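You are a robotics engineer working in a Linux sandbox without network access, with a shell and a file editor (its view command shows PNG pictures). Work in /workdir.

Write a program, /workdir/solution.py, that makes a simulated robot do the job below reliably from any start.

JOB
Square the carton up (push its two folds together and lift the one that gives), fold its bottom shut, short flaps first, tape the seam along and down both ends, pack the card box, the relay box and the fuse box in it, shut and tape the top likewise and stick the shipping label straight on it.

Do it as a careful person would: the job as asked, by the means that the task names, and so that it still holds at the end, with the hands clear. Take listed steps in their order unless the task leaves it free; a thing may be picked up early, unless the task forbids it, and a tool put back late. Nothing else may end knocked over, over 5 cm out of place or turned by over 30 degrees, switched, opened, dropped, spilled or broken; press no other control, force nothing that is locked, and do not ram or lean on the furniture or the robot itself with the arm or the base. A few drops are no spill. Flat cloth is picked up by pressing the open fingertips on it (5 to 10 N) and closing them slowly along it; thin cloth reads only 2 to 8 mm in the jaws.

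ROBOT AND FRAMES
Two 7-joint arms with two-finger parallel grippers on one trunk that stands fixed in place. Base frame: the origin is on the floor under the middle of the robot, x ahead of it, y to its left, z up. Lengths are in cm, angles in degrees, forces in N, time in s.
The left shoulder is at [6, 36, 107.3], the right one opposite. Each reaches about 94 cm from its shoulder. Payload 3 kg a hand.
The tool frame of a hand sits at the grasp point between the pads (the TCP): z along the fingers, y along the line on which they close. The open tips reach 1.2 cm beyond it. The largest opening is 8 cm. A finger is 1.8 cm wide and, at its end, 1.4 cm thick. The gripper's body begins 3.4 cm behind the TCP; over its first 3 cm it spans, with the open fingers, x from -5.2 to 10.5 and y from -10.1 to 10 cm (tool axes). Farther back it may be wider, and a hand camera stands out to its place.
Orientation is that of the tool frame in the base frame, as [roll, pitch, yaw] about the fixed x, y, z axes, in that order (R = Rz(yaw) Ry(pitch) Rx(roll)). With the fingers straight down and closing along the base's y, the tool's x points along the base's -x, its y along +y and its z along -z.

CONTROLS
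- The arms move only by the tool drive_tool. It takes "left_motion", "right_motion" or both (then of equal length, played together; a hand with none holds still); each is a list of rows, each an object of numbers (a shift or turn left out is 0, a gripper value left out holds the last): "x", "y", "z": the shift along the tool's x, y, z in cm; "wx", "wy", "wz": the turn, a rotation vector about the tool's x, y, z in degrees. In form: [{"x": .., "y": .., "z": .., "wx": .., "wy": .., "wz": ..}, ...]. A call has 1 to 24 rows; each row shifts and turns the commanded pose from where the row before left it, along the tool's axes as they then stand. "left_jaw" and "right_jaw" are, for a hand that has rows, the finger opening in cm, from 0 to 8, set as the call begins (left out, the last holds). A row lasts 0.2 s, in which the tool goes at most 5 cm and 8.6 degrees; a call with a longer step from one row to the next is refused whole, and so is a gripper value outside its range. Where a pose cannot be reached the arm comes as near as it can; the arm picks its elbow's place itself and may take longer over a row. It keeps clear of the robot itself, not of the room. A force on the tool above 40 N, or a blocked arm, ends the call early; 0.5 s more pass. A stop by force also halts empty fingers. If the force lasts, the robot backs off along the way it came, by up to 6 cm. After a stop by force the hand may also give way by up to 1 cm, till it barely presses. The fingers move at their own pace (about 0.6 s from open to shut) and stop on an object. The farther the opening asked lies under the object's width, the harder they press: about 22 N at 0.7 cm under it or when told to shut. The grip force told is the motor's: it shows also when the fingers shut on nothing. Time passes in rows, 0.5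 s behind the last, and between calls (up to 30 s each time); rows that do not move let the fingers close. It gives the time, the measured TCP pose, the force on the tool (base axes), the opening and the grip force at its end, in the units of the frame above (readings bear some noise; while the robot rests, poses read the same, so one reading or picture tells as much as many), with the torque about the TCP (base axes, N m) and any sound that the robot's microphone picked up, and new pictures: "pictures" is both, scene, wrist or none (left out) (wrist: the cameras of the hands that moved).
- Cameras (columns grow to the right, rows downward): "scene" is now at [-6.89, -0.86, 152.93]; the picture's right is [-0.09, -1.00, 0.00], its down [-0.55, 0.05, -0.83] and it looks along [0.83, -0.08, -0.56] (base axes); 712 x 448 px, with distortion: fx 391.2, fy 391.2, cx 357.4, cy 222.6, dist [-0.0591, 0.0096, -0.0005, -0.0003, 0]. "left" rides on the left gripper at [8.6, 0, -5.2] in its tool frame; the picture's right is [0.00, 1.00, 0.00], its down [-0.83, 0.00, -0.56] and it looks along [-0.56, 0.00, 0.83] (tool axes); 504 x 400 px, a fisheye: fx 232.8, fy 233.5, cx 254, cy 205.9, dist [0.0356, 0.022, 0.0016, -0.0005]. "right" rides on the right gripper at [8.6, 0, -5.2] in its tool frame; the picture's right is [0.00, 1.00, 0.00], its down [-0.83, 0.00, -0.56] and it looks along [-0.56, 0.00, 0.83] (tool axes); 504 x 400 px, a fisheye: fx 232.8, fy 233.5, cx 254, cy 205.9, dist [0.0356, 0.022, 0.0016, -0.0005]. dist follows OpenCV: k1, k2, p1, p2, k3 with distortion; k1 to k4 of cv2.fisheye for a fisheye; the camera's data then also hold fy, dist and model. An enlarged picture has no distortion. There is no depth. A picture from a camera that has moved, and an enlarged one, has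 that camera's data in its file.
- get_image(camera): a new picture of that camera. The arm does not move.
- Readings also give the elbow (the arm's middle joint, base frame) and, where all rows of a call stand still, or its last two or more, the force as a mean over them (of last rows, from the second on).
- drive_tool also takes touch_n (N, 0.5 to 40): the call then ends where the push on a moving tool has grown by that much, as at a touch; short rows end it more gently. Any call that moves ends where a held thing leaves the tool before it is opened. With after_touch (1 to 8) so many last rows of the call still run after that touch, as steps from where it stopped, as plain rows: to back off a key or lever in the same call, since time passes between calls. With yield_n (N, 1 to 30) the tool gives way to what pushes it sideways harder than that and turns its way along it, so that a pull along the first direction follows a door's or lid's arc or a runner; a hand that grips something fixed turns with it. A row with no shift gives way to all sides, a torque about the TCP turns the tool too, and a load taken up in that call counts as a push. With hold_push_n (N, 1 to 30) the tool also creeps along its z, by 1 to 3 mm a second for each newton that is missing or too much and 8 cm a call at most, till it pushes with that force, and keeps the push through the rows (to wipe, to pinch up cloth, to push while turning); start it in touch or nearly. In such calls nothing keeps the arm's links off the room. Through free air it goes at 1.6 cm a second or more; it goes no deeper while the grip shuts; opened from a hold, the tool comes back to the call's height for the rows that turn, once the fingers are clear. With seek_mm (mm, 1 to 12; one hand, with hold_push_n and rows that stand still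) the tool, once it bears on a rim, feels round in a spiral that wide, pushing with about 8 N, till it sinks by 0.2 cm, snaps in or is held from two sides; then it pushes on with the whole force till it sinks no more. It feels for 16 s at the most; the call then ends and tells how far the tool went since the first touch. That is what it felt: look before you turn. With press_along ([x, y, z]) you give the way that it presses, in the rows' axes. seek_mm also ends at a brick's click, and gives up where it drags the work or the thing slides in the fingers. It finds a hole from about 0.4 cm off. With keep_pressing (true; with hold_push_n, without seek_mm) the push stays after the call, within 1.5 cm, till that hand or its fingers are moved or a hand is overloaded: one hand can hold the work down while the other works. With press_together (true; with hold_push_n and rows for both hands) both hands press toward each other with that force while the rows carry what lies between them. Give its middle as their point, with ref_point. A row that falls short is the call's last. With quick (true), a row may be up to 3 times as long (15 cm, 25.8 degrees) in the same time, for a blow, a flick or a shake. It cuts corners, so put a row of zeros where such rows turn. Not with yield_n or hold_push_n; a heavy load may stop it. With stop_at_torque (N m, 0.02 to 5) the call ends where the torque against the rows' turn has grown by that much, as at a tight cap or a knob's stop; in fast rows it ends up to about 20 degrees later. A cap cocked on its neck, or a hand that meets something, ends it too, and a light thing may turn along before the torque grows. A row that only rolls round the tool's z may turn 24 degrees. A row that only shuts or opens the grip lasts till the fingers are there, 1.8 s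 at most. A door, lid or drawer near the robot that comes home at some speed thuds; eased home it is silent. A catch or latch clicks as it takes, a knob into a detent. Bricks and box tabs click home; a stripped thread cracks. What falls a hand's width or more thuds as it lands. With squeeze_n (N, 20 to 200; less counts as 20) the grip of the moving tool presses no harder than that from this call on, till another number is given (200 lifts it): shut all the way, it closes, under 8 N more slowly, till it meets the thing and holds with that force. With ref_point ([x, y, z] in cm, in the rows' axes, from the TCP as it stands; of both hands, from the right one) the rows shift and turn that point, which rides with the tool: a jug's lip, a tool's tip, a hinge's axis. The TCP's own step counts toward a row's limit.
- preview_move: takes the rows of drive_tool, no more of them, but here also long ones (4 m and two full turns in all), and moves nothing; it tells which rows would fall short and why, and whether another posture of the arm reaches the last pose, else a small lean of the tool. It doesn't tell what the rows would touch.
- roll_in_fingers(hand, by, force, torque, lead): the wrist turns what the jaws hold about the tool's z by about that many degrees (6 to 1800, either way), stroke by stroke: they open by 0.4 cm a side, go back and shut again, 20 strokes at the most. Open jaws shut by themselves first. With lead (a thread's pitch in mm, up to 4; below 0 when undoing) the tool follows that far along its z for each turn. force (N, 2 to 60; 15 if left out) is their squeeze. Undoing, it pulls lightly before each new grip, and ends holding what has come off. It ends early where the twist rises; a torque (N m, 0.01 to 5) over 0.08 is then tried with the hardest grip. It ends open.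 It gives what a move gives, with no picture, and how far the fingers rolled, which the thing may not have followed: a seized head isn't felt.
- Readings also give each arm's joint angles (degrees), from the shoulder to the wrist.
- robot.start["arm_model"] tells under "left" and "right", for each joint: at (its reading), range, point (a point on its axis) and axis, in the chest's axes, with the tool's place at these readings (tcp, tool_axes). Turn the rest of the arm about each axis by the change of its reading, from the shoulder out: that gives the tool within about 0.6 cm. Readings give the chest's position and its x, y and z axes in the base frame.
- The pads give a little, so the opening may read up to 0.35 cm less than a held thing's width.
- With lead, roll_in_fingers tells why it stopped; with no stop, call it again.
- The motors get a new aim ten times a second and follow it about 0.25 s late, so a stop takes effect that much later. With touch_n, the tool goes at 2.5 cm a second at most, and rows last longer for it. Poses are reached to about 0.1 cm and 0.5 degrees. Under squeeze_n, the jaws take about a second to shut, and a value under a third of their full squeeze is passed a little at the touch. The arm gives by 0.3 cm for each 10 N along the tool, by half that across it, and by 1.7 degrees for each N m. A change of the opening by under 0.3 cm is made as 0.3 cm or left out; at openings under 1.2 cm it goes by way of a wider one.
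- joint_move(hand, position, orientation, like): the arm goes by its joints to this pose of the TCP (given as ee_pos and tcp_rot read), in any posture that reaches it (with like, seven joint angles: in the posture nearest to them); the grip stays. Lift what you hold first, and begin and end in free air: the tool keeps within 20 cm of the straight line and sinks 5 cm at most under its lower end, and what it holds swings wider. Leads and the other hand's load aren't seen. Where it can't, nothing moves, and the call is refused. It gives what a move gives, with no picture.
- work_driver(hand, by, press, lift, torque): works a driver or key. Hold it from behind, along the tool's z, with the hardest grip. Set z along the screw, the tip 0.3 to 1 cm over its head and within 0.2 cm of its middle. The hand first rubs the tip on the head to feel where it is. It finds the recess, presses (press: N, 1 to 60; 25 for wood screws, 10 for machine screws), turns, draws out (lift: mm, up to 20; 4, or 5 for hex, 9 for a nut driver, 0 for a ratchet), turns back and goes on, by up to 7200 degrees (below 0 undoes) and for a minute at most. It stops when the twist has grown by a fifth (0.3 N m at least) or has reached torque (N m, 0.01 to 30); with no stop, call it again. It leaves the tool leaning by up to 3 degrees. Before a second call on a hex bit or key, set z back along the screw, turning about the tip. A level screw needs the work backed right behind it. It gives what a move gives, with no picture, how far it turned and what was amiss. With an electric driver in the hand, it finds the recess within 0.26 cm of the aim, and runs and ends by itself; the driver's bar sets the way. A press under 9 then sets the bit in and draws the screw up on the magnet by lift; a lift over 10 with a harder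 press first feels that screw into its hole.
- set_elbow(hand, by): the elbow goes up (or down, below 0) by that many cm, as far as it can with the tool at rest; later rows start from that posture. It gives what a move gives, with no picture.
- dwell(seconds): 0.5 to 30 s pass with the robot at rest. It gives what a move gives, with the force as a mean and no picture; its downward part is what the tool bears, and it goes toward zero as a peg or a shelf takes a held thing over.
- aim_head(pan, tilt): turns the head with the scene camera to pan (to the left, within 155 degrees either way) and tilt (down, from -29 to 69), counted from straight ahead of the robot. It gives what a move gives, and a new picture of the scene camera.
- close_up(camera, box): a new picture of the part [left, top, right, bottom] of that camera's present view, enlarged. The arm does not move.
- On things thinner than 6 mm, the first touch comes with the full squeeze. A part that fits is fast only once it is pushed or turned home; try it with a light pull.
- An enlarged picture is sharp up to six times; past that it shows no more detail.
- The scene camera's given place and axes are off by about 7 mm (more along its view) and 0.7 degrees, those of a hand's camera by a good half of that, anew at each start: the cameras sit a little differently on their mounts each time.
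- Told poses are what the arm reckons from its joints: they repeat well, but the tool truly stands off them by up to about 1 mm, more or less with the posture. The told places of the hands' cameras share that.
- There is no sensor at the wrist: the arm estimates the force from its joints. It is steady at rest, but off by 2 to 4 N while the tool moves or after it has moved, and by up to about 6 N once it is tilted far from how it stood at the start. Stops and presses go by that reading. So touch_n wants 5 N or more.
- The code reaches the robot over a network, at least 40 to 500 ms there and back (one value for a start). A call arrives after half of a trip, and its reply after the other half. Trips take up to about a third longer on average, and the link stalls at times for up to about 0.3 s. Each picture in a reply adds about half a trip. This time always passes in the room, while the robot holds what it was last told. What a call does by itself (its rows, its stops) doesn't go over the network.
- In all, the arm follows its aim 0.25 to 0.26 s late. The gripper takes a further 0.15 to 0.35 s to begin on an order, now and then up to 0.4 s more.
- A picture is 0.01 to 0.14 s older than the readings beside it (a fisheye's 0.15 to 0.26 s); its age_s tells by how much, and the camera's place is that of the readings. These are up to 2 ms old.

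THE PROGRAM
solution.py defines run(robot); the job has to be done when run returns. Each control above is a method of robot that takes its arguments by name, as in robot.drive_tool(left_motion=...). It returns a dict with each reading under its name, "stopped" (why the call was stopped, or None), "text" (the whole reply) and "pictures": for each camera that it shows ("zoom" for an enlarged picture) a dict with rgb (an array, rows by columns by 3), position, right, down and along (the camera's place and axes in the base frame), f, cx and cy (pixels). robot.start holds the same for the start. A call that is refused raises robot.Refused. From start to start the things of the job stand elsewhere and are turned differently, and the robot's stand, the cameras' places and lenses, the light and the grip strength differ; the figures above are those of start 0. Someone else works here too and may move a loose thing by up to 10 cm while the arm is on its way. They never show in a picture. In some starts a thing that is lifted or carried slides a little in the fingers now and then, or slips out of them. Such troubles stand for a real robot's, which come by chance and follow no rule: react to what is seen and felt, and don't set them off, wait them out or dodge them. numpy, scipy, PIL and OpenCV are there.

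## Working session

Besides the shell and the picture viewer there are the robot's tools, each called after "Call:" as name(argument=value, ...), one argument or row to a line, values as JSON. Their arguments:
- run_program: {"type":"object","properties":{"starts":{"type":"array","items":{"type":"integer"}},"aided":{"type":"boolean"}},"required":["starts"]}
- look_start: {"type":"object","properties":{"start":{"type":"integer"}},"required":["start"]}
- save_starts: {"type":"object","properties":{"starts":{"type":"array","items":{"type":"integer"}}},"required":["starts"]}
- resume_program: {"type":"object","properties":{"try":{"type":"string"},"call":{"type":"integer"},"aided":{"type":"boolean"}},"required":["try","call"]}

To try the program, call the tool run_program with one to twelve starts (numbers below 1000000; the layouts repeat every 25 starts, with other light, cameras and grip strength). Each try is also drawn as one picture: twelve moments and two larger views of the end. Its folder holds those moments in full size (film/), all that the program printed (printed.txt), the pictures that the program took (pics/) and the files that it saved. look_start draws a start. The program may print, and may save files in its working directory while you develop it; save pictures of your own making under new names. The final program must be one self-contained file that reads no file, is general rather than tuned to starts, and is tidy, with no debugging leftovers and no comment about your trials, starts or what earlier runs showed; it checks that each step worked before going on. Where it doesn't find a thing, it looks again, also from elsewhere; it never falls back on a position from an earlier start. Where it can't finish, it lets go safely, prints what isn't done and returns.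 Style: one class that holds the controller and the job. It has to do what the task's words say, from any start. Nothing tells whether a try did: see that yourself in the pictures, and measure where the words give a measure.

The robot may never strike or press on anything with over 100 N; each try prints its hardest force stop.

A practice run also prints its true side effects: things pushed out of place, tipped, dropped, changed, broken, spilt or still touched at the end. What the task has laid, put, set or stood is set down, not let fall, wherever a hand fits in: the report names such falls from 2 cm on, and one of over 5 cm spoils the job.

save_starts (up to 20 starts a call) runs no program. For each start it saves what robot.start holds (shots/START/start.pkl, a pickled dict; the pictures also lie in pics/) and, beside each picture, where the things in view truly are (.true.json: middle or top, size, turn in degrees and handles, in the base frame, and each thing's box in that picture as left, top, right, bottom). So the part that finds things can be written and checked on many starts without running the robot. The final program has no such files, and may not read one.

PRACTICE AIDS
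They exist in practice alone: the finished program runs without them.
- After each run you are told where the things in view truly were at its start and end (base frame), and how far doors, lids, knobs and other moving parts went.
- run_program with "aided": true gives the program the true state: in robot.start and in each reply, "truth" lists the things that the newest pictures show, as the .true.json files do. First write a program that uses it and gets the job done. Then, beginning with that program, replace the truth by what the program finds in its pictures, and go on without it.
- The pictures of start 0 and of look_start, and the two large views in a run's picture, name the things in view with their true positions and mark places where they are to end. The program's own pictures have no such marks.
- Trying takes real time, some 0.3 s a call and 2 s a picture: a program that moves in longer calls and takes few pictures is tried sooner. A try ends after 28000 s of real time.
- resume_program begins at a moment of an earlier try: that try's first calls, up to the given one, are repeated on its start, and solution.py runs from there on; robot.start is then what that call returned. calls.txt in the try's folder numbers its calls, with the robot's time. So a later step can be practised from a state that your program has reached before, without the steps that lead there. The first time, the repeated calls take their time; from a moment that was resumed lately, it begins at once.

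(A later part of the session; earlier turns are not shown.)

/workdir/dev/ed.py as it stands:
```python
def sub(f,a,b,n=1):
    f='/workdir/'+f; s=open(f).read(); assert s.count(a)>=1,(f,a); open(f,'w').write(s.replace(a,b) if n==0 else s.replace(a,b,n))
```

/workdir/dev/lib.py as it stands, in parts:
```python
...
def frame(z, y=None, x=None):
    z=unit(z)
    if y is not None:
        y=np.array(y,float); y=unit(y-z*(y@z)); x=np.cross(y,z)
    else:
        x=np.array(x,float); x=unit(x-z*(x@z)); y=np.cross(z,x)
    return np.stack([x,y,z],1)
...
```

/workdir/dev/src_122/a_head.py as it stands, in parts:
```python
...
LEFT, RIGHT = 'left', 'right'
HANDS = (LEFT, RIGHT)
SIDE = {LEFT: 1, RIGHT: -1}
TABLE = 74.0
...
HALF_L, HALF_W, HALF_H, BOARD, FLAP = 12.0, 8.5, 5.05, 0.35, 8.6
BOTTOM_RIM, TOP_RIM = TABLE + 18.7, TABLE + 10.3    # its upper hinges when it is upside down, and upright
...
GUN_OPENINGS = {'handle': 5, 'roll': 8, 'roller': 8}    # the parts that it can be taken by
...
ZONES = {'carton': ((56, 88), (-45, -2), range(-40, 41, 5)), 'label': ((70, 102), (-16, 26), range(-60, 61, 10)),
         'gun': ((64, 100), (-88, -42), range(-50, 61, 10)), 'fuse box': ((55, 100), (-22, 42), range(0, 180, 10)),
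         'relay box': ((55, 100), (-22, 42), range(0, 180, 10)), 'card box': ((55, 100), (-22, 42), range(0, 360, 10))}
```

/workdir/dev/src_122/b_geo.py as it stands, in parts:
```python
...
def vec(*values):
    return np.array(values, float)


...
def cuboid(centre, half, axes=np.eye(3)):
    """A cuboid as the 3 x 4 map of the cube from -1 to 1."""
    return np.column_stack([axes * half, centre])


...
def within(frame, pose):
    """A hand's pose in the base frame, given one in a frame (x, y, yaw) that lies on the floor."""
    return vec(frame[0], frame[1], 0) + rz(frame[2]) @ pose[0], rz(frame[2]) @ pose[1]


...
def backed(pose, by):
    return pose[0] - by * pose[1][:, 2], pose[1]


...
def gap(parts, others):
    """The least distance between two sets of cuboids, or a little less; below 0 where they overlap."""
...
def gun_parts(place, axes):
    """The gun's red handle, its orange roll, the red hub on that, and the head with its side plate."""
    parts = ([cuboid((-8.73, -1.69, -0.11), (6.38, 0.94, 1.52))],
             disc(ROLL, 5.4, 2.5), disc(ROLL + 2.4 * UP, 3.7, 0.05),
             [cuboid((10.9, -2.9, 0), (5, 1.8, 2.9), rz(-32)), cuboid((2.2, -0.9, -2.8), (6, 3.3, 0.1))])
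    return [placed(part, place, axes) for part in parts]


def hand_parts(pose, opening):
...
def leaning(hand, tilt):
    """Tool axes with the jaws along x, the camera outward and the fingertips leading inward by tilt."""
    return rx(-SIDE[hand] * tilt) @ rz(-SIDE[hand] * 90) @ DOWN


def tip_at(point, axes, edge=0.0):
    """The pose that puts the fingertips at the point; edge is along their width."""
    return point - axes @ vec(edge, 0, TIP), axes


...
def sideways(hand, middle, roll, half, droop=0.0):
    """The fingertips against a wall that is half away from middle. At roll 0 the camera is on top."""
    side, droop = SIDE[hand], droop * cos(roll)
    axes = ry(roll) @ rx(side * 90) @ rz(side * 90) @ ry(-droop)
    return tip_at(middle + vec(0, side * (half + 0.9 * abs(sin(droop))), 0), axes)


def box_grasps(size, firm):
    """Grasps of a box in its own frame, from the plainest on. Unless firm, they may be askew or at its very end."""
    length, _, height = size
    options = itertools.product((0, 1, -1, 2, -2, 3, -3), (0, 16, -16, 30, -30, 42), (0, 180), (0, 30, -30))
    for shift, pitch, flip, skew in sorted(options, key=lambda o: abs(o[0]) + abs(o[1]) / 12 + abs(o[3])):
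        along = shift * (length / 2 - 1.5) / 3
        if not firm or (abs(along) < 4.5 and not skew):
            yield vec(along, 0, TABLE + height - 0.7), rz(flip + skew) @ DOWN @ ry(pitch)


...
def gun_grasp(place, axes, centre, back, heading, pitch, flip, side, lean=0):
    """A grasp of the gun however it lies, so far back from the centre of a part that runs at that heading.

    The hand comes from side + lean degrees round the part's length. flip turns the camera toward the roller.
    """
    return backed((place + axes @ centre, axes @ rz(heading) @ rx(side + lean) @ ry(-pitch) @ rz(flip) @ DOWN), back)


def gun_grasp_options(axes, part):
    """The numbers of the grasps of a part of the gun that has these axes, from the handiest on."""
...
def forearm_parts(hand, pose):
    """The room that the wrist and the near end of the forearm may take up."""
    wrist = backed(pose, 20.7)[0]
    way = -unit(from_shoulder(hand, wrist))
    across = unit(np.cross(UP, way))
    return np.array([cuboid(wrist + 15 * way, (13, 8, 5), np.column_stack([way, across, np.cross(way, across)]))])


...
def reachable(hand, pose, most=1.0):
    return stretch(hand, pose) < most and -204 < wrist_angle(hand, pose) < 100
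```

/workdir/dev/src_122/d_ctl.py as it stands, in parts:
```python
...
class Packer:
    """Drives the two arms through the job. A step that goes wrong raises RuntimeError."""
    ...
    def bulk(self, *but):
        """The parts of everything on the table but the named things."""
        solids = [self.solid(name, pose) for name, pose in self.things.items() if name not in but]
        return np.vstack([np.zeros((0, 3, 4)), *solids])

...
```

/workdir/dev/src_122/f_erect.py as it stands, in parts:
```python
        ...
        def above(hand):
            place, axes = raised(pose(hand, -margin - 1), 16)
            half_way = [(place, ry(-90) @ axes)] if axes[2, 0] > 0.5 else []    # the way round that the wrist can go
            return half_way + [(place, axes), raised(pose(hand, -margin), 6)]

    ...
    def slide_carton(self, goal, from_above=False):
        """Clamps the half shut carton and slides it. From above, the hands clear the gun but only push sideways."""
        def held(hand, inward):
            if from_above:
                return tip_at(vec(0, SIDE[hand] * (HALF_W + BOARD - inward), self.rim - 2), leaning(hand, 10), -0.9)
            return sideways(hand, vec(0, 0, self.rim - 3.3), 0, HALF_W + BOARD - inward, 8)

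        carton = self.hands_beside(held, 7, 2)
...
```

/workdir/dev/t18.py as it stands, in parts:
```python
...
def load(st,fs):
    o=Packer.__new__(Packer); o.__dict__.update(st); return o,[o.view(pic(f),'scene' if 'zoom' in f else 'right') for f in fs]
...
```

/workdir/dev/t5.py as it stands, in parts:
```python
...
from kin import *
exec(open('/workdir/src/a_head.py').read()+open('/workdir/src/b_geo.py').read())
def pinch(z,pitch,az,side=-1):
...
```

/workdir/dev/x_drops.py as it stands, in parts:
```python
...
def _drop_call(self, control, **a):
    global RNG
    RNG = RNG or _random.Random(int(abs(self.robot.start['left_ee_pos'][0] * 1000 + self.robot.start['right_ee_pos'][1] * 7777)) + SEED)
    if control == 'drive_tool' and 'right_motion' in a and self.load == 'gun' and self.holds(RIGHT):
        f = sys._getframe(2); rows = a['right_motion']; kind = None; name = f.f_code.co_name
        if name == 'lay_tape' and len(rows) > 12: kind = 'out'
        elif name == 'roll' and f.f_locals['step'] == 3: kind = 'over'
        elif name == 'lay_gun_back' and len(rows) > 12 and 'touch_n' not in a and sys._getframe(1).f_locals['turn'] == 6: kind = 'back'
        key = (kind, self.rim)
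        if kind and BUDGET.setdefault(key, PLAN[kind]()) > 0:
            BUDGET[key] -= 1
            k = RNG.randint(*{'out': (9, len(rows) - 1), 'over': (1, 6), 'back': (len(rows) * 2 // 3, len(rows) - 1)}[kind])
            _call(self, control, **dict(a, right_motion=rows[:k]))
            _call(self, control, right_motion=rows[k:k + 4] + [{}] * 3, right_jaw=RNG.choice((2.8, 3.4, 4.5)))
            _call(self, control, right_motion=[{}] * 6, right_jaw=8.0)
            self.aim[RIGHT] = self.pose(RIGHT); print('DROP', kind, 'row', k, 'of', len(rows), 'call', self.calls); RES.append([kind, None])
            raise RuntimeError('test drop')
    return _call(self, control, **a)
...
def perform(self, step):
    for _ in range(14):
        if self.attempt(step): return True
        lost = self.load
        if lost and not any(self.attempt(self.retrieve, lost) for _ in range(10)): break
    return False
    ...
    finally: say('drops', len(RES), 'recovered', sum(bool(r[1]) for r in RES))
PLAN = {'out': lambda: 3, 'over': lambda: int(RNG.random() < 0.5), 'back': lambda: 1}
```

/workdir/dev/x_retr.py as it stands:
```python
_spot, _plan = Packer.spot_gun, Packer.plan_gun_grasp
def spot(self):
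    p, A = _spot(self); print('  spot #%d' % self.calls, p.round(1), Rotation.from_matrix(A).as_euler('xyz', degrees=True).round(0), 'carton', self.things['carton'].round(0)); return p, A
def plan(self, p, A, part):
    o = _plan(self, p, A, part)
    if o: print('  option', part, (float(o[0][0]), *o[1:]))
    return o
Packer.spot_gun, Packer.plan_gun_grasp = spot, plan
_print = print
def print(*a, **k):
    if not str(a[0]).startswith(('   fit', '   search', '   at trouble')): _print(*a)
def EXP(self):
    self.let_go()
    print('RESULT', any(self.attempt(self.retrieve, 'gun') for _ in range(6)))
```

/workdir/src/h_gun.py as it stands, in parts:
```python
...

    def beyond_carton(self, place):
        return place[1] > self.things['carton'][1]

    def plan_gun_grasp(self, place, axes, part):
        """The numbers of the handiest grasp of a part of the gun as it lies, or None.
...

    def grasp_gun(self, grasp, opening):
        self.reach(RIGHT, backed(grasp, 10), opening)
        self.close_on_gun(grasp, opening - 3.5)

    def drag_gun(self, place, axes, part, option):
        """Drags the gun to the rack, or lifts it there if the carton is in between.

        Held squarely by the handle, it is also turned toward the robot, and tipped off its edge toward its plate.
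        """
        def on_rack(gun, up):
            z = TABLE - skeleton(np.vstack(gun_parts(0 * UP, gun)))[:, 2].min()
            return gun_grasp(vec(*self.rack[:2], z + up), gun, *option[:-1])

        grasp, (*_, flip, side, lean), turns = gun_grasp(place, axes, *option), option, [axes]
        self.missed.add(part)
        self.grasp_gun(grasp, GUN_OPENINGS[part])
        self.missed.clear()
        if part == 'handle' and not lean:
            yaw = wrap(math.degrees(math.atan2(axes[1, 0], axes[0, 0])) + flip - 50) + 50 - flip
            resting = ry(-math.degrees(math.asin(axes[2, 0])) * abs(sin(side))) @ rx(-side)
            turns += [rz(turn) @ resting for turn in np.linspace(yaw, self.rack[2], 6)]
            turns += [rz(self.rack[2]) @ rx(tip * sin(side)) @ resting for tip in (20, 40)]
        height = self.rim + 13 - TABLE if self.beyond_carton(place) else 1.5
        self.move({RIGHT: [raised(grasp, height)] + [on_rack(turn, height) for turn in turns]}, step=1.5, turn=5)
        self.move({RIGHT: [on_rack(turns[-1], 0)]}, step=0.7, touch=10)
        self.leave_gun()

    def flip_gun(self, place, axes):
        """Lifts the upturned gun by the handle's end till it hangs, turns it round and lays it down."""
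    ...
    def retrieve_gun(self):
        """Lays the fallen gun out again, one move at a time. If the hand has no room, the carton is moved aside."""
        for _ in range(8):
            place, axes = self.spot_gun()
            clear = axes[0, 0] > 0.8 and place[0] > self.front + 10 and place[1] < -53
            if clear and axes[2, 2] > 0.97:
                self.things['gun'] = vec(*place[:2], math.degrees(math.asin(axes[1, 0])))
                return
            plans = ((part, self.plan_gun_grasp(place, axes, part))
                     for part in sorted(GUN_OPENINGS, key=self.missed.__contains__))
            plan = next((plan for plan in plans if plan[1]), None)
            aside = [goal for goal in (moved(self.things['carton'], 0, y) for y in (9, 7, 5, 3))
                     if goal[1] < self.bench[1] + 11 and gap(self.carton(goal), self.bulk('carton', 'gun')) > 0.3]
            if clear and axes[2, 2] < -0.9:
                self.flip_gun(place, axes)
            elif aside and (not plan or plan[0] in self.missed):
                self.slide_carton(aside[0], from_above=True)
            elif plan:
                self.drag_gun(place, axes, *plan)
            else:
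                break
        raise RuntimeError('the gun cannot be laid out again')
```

```bash
cd /workdir && cat > /tmp/e.py <<'E'
exec(open('/workdir/dev/ed.py').read())
sub('src/b_geo.py','''def box_grasps(size, firm):''','''def clamping(hand, rim, inward, from_above=False):
    """The fingertips inward of a side wall of the standing carton, in its frame."""
    if from_above:
        return tip_at(vec(0, SIDE[hand] * (HALF_W + BOARD - inward), rim - 2), leaning(hand, 10), -0.9)
    return sideways(hand, vec(0, 0, rim - 3.3), 0, HALF_W + BOARD - inward, 8)


def box_grasps(size, firm):''')
sub('src/f_erect.py','''            if from_above:
                return tip_at(vec(0, SIDE[hand] * (HALF_W + BOARD - inward), self.rim - 2), leaning(hand, 10), -0.9)
            return sideways(hand, vec(0, 0, self.rim - 3.3), 0, HALF_W + BOARD - inward, 8)
''','''            return clamping(hand, self.rim, inward, from_above)
''')
s=open('src/h_gun.py').read()
a=s.index('    def beyond_carton'); b=s.index('    def grasp_gun')
s=s[:a]+'''    def plan_gun_grasp(self, place, axes, carton):
        """The part by which the gun is best taken with the carton at that pose, and the grasp's numbers. Or None.

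        A gun that has to be lifted over the carton is taken near its middle, or it would swing down.
        """
        gun, table = np.vstack(gun_parts(place, axes)), cuboid((80, -30, TABLE - 2), (40, 70, 2))
        others = np.vstack([self.bulk('gun', 'carton'), self.carton(carton), [table]])
        for part in sorted(GUN_OPENINGS, key=self.missed.__contains__):
            for option in gun_grasp_options(axes, part):
                way = [backed(gun_grasp(place, axes, *option), by) for by in (0, 3, 6, 10)]
                balanced = place[1] < carton[1] or abs(option[0][0]) < 5
                if balanced and way[0][1][2, 2] < -0.55 and all(reachable(RIGHT, pose, 1.02) for pose in way):
                    hand = np.vstack([hand_parts(pose, GUN_OPENINGS[part]) for pose in way])
                    if gap(hand, others) > 0.3 and gap(hand, gun) > 0.05 and gap(forearm_parts(RIGHT, way[0]), others) > 0:
                        return part, option
        return None

    def plan_room(self, place, axes):
        """Where the carton can go to leave more room at the gun, and whether it is clamped from above. Or None."""
        def swept(goal):
            stations = np.linspace(carton, goal, 6)
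            poses = [(hand, within(station, clamping(hand, self.rim, -4))) for station in stations for hand in HANDS]
            arms = [np.vstack([hand_parts(pose, 7), forearm_parts(hand, pose)]) for hand, pose in poses]
            return np.vstack(arms + [self.carton(station) for station in stations[2:]])

        carton, others = self.things['carton'], self.bulk('carton', 'gun')
        for goal in (vec(self.front + 7.5, self.bench[1] + y, -6) for y in range(18, -13, -5)):
            if gap(swept(goal), np.vstack([others, *gun_parts(place, axes)])) > 0.3:
                if self.plan_gun_grasp(place, axes, goal):
                    return (goal, False) if np.hypot(*(goal - carton)[:2]) > 2.5 else None
        for goal in (moved(carton, 0, y) for y in (9, 7, 5, 3)):
            if place[1] < carton[1] + 5 and goal[1] < self.bench[1] + 11 and gap(self.carton(goal), others) > 0.3:
                return goal, True
        return None

'''+s[b:]
open('src/h_gun.py','w').write(s)
sub('src/h_gun.py',"if self.beyond_carton(place) else 1.5","if place[1] > self.things['carton'][1] else 1.5")
sub('src/h_gun.py','''            plans = ((part, self.plan_gun_grasp(place, axes, part))
                     for part in sorted(GUN_OPENINGS, key=self.missed.__contains__))
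            plan = next((plan for plan in plans if plan[1]), None)
            aside = [goal for goal in (moved(self.things['carton'], 0, y) for y in (9, 7, 5, 3))
                     if goal[1] < self.bench[1] + 11 and gap(self.carton(goal), self.bulk('carton', 'gun')) > 0.3]
            if clear and axes[2, 2] < -0.9:
                self.flip_gun(place, axes)
            elif aside and (not plan or plan[0] in self.missed):
                self.slide_carton(aside[0], from_above=True)
''','''            plan = self.plan_gun_grasp(place, axes, self.things['carton'])
            room = (not plan or plan[0] in self.missed) and self.plan_room(place, axes)
            if clear and axes[2, 2] < -0.9:
                self.flip_gun(place, axes)
            elif room:
                self.slide_carton(*room)
''')
E
python3 /tmp/e.py; cat > dev/t23.py <<'E'
import glob,pickle,time
exec(''.join(open(f).read() for f in sorted(glob.glob('/workdir/src/*.py'))))
np.set_printoptions(precision=1, suppress=True)
D=pickle.load(open('/workdir/dev/lean.pkl','rb'))
o=Packer.__new__(Packer); o.angles=vec(90,45,90,45,90); o.rolled=dict.fromkeys(ZONES,0); o.missed=set(); o.front=54.9; o.bench=vec(67.7,-20,-6.5)
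cases=[(p,A) for p,A,c in list(D.values())[::2]]
for x,y,z,*e in ((96,-17,77.5,98,1,-5),(91,-7,80,51,-18,57),(72,-1,80,-166,20,165),(90,-27,76.7,178,-5,-90),(90,-34,76.7,178,-5,-88),(88,-26,76.7,178,-3,-81),(73,-34,82,-90,29,-62),(100,-36,76.7,179,-1,-93),(88,-23,79,-92,-23,173)):
    cases.append((vec(x,y,z),Rotation.from_euler('xyz',e,degrees=True).as_matrix()))
for rim in BOTTOM_RIM,TOP_RIM:
  o.rim=rim
  for p,A in cases:
    o.things={'carton':o.bench,'label':vec(86.8,-3.4,-8)}
    if rim==BOTTOM_RIM: o.things.update({'fuse box':vec(81.5,12,134),'card box':vec(67,25,0)})
    t=time.time(); s=[]
    for _ in range(4):
        r=o.plan_gun_grasp(p,A,o.things['carton'])
        if r: s.append((r[0],*r[1][1:])); break
        m=o.plan_room(p,A); s.append(m)
        if not m: break
        o.things['carton']=m[0]
    print(p,s,round(time.time()-t,1))
E
python3 dev/t23.py
```

```text
[ 98.7 -26.5  81.7] [(array([62.4, -2. , -6. ]), False), ('roller', 0.3, 0, 20, 0, 90, -22)] 0.7
[ 98.7 -21.3  82.1] [(array([62.4, -2. , -6. ]), False), ('roll', 3.8, 0, -10, 0, 90, 0)] 0.6
[ 96.  -17.   77.5] [(array([ 68.3, -15. ,  -6.5]), True), None] 4.8
[91. -7. 80.] [None] 1.3
[72. -1. 80.] [None] 1.0
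[ 90.  -27.   76.7] [('roller', 1, -32, 20, 180, 180, 35)] 0.2
[ 90.  -34.   76.7] [(array([ 68.3, -15. ,  -6.5]), True), None] 3.5
[ 88.  -26.   76.7] [('roller', 1.7, 0, 0, 0, 180, 35)] 0.2
[ 73. -34.  82.] [('roll', 3.8, 0, 30, 180, 90, 0)] 0.5
[100.  -36.   76.7] [(array([ 68.3, -15. ,  -6.5]), True), None] 2.6
[ 88. -23.  79.] [(array([ 68.3, -15. ,  -6.5]), True), None] 0.9
[ 98.7 -26.5  81.7] [(array([62.4, -2. , -6. ]), False), ('roller', 0.3, 0, 10, 0, 90, 0)] 0.7
[ 98.7 -21.3  82.1] [('roll', 3.8, 0, -10, 0, 90, 0)] 0.1
[ 96.  -17.   77.5] [(array([ 68.3, -15. ,  -6.5]), True), None] 4.7
[91. -7. 80.] [None] 1.3
[72. -1. 80.] [None] 0.2
[ 90.  -27.   76.7] [('roller', 1, -32, 20, 180, 180, 35)] 0.1
[ 90.  -34.   76.7] [(array([ 68.3, -15. ,  -6.5]), True), None] 3.5
[ 88.  -26.   76.7] [('roller', 1.7, 0, 0, 0, 180, 35)] 0.2
[ 73. -34.  82.] [('handle', np.float64(0.2), 0, 20, 0, 90, 22)] 0.1
[100.  -36.   76.7] [(array([ 68.3, -15. ,  -6.5]), True), None] 2.6
[ 88. -23.  79.] [(array([ 68.3, -15. ,  -6.5]), True), ('roller', 0.3, 0, -20, 0, 90, 0)] 0.7
```

```bash
cd /workdir && grep -h "spot #" runs/11[45]_start*/dev.txt | awk '{$1=$2="";print}' | sed 's/true.*carton/ /' | awk '{gsub(/[\[\]]/," "); if ($1>84 || $2>-20) print}' | sort -n | awk '{k=int($1/3)" "int($2/4)" "int($4/40)" "int($6/20); if(!(k in s)){s[k]=1; print}}' > dev/far_poses.txt; cat dev/far_poses.txt | wc -l; cat > dev/t24.py <<'E'
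import glob,pickle,time
exec(''.join(open(f).read() for f in sorted(glob.glob('/workdir/src/*.py'))))
np.set_printoptions(precision=1, suppress=True)
o=Packer.__new__(Packer); o.angles=vec(90,45,90,45,90); o.rolled=dict.fromkeys(ZONES,0); o.missed=set(); o.front=54.9; o.bench=vec(67.7,-20,-6.5)
for l in open('/workdir/dev/far_poses.txt'):
    v=list(map(float,l.split())); p,A=vec(*v[:3]),Rotation.from_euler('xyz',v[3:6],degrees=True).as_matrix()
    o.rim=BOTTOM_RIM
    o.things={'carton':o.bench,'label':vec(88,6,-8)}
    t=time.time(); s=[]
    for _ in range(4):
        r=o.plan_gun_grasp(p,A,o.things['carton'])
        if r: s.append((r[0],*map(float,r[1][1:]))); break
        m=o.plan_room(p,A); s.append(m)
        if not m: break
        o.things['carton']=m[0]
    print(v[:6],s,round(time.time()-t,1))
E
python3 dev/t24.py | sed 's/array//g; s/\.0,/,/g'
```

```text
32
[71.8, -1.2, 79.6, -166, 20, 165.0] [None] 1.0
[84.2, -42.5, 76.6, 179, -4, -99.0] [('roller', 0.3, -32, 0, 0, 180, 22.0)] 0.2
[85.7, -39.6, 76.4, 178, -3, -105.0] [('roller', 0.3, -32, 0, 0, 180, 22.0)] 0.1
[86.6, -45.7, 76.5, 176, -4, -129.0] [('roller', 0.3, 0, -10, 180, 180, 0.0)] 0.1
[86.7, -50.7, 76.5, 177, -3, -148.0] [('roller', 0.3, -32, 0, 0, 180, 0.0)] 0.1
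[87.1, -32.1, 76.8, 180, -3, -126.0] [('roller', 0.3, -32, 0, 0, 180, 0.0)] 0.1
[87.1, -38.4, 76.8, -176, -4, -126.0] [('roller', 0.3, -32, -10, 0, 180, 0.0)] 0.1
[87.4, -26, 76.8, 178, -2, -80.0] [('roller', 1.7, 0, 0, 0, 180, 35.0)] 0.2
[87.7, -51.7, 76.6, -180, -4, -157.0] [('roller', 0.3, -32, 0, 180, 180, 0.0)] 0.1
[87.7, -52.3, 76.7, -179, -5, -149.0] [('roller', 0.3, -32, 0, 0, 180, 0.0)] 0.1
[88.1, -33.2, 78.9, -90, -21, -125.0] [('roller', 0.3, 0, -20, 180, 90, 0.0)] 0.2
[88.5, -23.2, 79.1, -92, -23, 173.0] [(([ 68.7, -11.1,  -6.5]), True), (([62.4, -2. , -6. ]), False), ('roller', 0.3, 0, -20, 0, 90, 0.0)] 1.3
[89.3, -44.2, 76.7, 176, -3, -132.0] [('roller', 0.3, 0, -20, 180, 180, 0.0)] 0.1
[89.6, -34.1, 76.7, 178, -5, -88.0] [('roller', 1.7, -32, 20, 180, 180, 35.0)] 0.2
[89.7, -48.9, 76.6, 179, -4, -151.0] [('roller', 0.3, -32, 0, 180, 180, 0.0)] 0.1
[90.3, -26.6, 76.4, 176, -3, -98.0] [('roller', 1.7, -32, 0, 0, 180, 35.0)] 0.1
[90.3, -34, 76.6, 179, -3, -96.0] [('roller', 1.7, 0, 0, 0, 180, 35.0)] 0.2
[90.3, -6.4, 81.4, 44, -15, 60.0] [(([62.4, -2. , -6. ]), False), ('handle', 0.2, 0, 10, 0, 0, -35.0)] 0.2
[90.5, -26.8, 76.8, 177, -4, -101.0] [('roller', 1, -32, 0, 0, 180, 35.0)] 0.1
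[90.5, -6.7, 81.5, 51, -16, 58.0] [(([62.4, -2. , -6. ]), False), ('handle', 0.2, 0, 20, 0, 0, -35.0)] 0.2
[90.7, -34.1, 76.6, 177, -3, -100.0] [('roller', 1.7, 0, 0, 0, 180, 35.0)] 0.1
[91, -41.2, 76.7, 178, -3, -121.0] [('roller', 0.3, -32, 0, 0, 180, 22.0)] 0.1
[91.3, -31.9, 76.8, -179, -3, -118.0] [('roller', 0.3, -32, 0, 0, 180, 22.0)] 0.1
[92, -8.1, 82.1, 111, -19, 57.0] [(([62.4, -2. , -6. ]), False), ('handle', 0.2, 0, -10, 0, -90, -22.0)] 0.3
[92.1, -7.9, 82.2, 114, -19, 57.0] [(([62.4, -2. , -6. ]), False), ('handle', 0.2, 0, -10, 0, -90, -22.0)] 0.3
[92.7, -7.3, 79.1, -131, -17, 57.0] [(([62.4, -2. , -6. ]), False), ('handle', 0.2, 0, 20, 0, 180, -35.0)] 0.2
[92.9, -38.8, 76.6, 177, -3, -129.0] [('roller', 0.3, -32, 0, 0, 180, 22.0)] 0.1
[95.5, -17.2, 78.5, 98, 1, -5.0] [(([62.4, -2. , -6. ]), False), ('handle', 0.2, 0, 10, 0, -90, 0.0)] 0.3
[95.7, -15.4, 77.5, -3, 1, -4.0] [(([62.4, -2. , -6. ]), False), ('handle', 0.2, 0, 10, 0, 0, 22.0)] 0.3
[100.5, -36.1, 78.1, -171, 6, -83.0] [(([ 68.7, -11.1,  -6.5]), True), None] 2.6
[101.5, -35.8, 76.7, 179, -1, -93.0] [(([ 68.7, -11.1,  -6.5]), True), None] 2.5
[101.5, -35.8, 76.9, -179, -1, -92.0] [(([ 68.7, -11.1,  -6.5]), True), None] 2.5
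```

```bash
cd /workdir && cat > /tmp/e.py <<'E'
exec(open('/workdir/dev/ed.py').read())
sub('src/h_gun.py','''                    if gap(hand, others) > 0.3 and gap(hand, gun) > 0.05 and gap(forearm_parts(RIGHT, way[0]), others) > 0:
                        return part, option''','''                    forearm = forearm_parts(RIGHT, way[0])
                    if gap(hand, others) > 0.3 and gap(hand, gun) > 0.05 and gap(forearm, others) > 0:
                        return part, option''')
sub('dev/x_drops.py',"""        elif name == 'roll' and f.f_locals['step'] == 3: kind = 'over'
""","""        elif name == 'roll' and f.f_locals['step'] == 3: kind = 'over'
        elif name == 'roll' and f.f_locals['step'] == 1.5: kind = 'lower'
""")
sub('dev/x_drops.py',"'over': (1, 6),","'over': (1, len(rows) - 1), 'lower': (1, len(rows) - 1),")
sub('dev/x_drops.py',"""def plan(self, p, A, part):
    o = _plan(self, p, A, part); print('  option', part, o and (float(o[0][0]), *o[3:], o[1], o[2])); return o
""","""def plan(self, p, A, carton):
    r = _plan(self, p, A, carton)
    if r and carton is self.things['carton']: part, o = r; print('  option', part, o and (float(o[0][0]), *o[3:], o[1], o[2]))
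    return r
_slide = Packer.slide_carton
def slide(self, goal, from_above=False):
    print('  slide', goal.round(0), from_above); _slide(self, goal, from_above)
Packer.slide_carton = slide
""")
sub('dev/x_drops.py',"PLAN = {'out': lambda: 3, 'over': lambda: int(RNG.random() < 0.5), 'back': lambda: 1}","PLAN = {'out': lambda: 0, 'over': lambda: 1, 'lower': lambda: 1, 'back': lambda: 0}")
sub('dev/x_drops.py',"for _ in range(10)): break","for _ in range(6)): break")
sub('dev/x_retr.py',"""def plan(self, p, A, part):
    o = _plan(self, p, A, part)
    if o: print('  option', part, (float(o[0][0]), *o[1:]))
    return o""","""def plan(self, p, A, carton):
    r = _plan(self, p, A, carton)
    if r: print('  option', carton.round(0), r[0], (float(r[1][0][0]), *r[1][1:]))
    return r""")
E
python3 /tmp/e.py; cat dev/drops.py; python3 dev/build.py dev 13 && cat dev/x_drops.py >> solution.py && echo "SEED = 3" >> solution.py
```

```text
# drops.py RUN [all]: one line for each drop of the gun
import sys,glob,re
for d in sorted(glob.glob(f'/workdir/runs/{sys.argv[1]}_*')):
    out=[]; cur=None
    for l in open(d+'/dev.txt'):
        if l.startswith('DROP'): cur=[d.split('start')[1],l.split()[1]+l.split()[3]]; out.append(cur)
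        elif cur is None: continue
        elif m:=re.match(r'  spot #(\d+) \[(.*?)\] \[(.*?)\]',l): cur.append('('+','.join('%.0f'%float(x) for x in m[2].split()[:2]+m[3].split())+')'+('#'+m[1] if len(cur)==2 else ''))
        elif l.startswith('  option') and 'None' not in l: cur.append(l.split()[1][:5].strip('(np.')+'/'.join(x.strip(' )\n') for x in l.split(',')[1:][::3]))
        elif l.startswith('Trouble') and 'test drop' not in l: cur.append('!'+l[9:60].strip())
        elif l.startswith('RETRIEVED'): cur.append('OK')
    for c in out:
        t=' '.join(c)
        if len(sys.argv)>2 or '!' in t or t.count('(')>4: print(t[:420])
    print(d.split('_')[-1],len(out),sum('OK' in c for c in out),end='; \n' if len(sys.argv)>2 else '; ')
1891 lines
```

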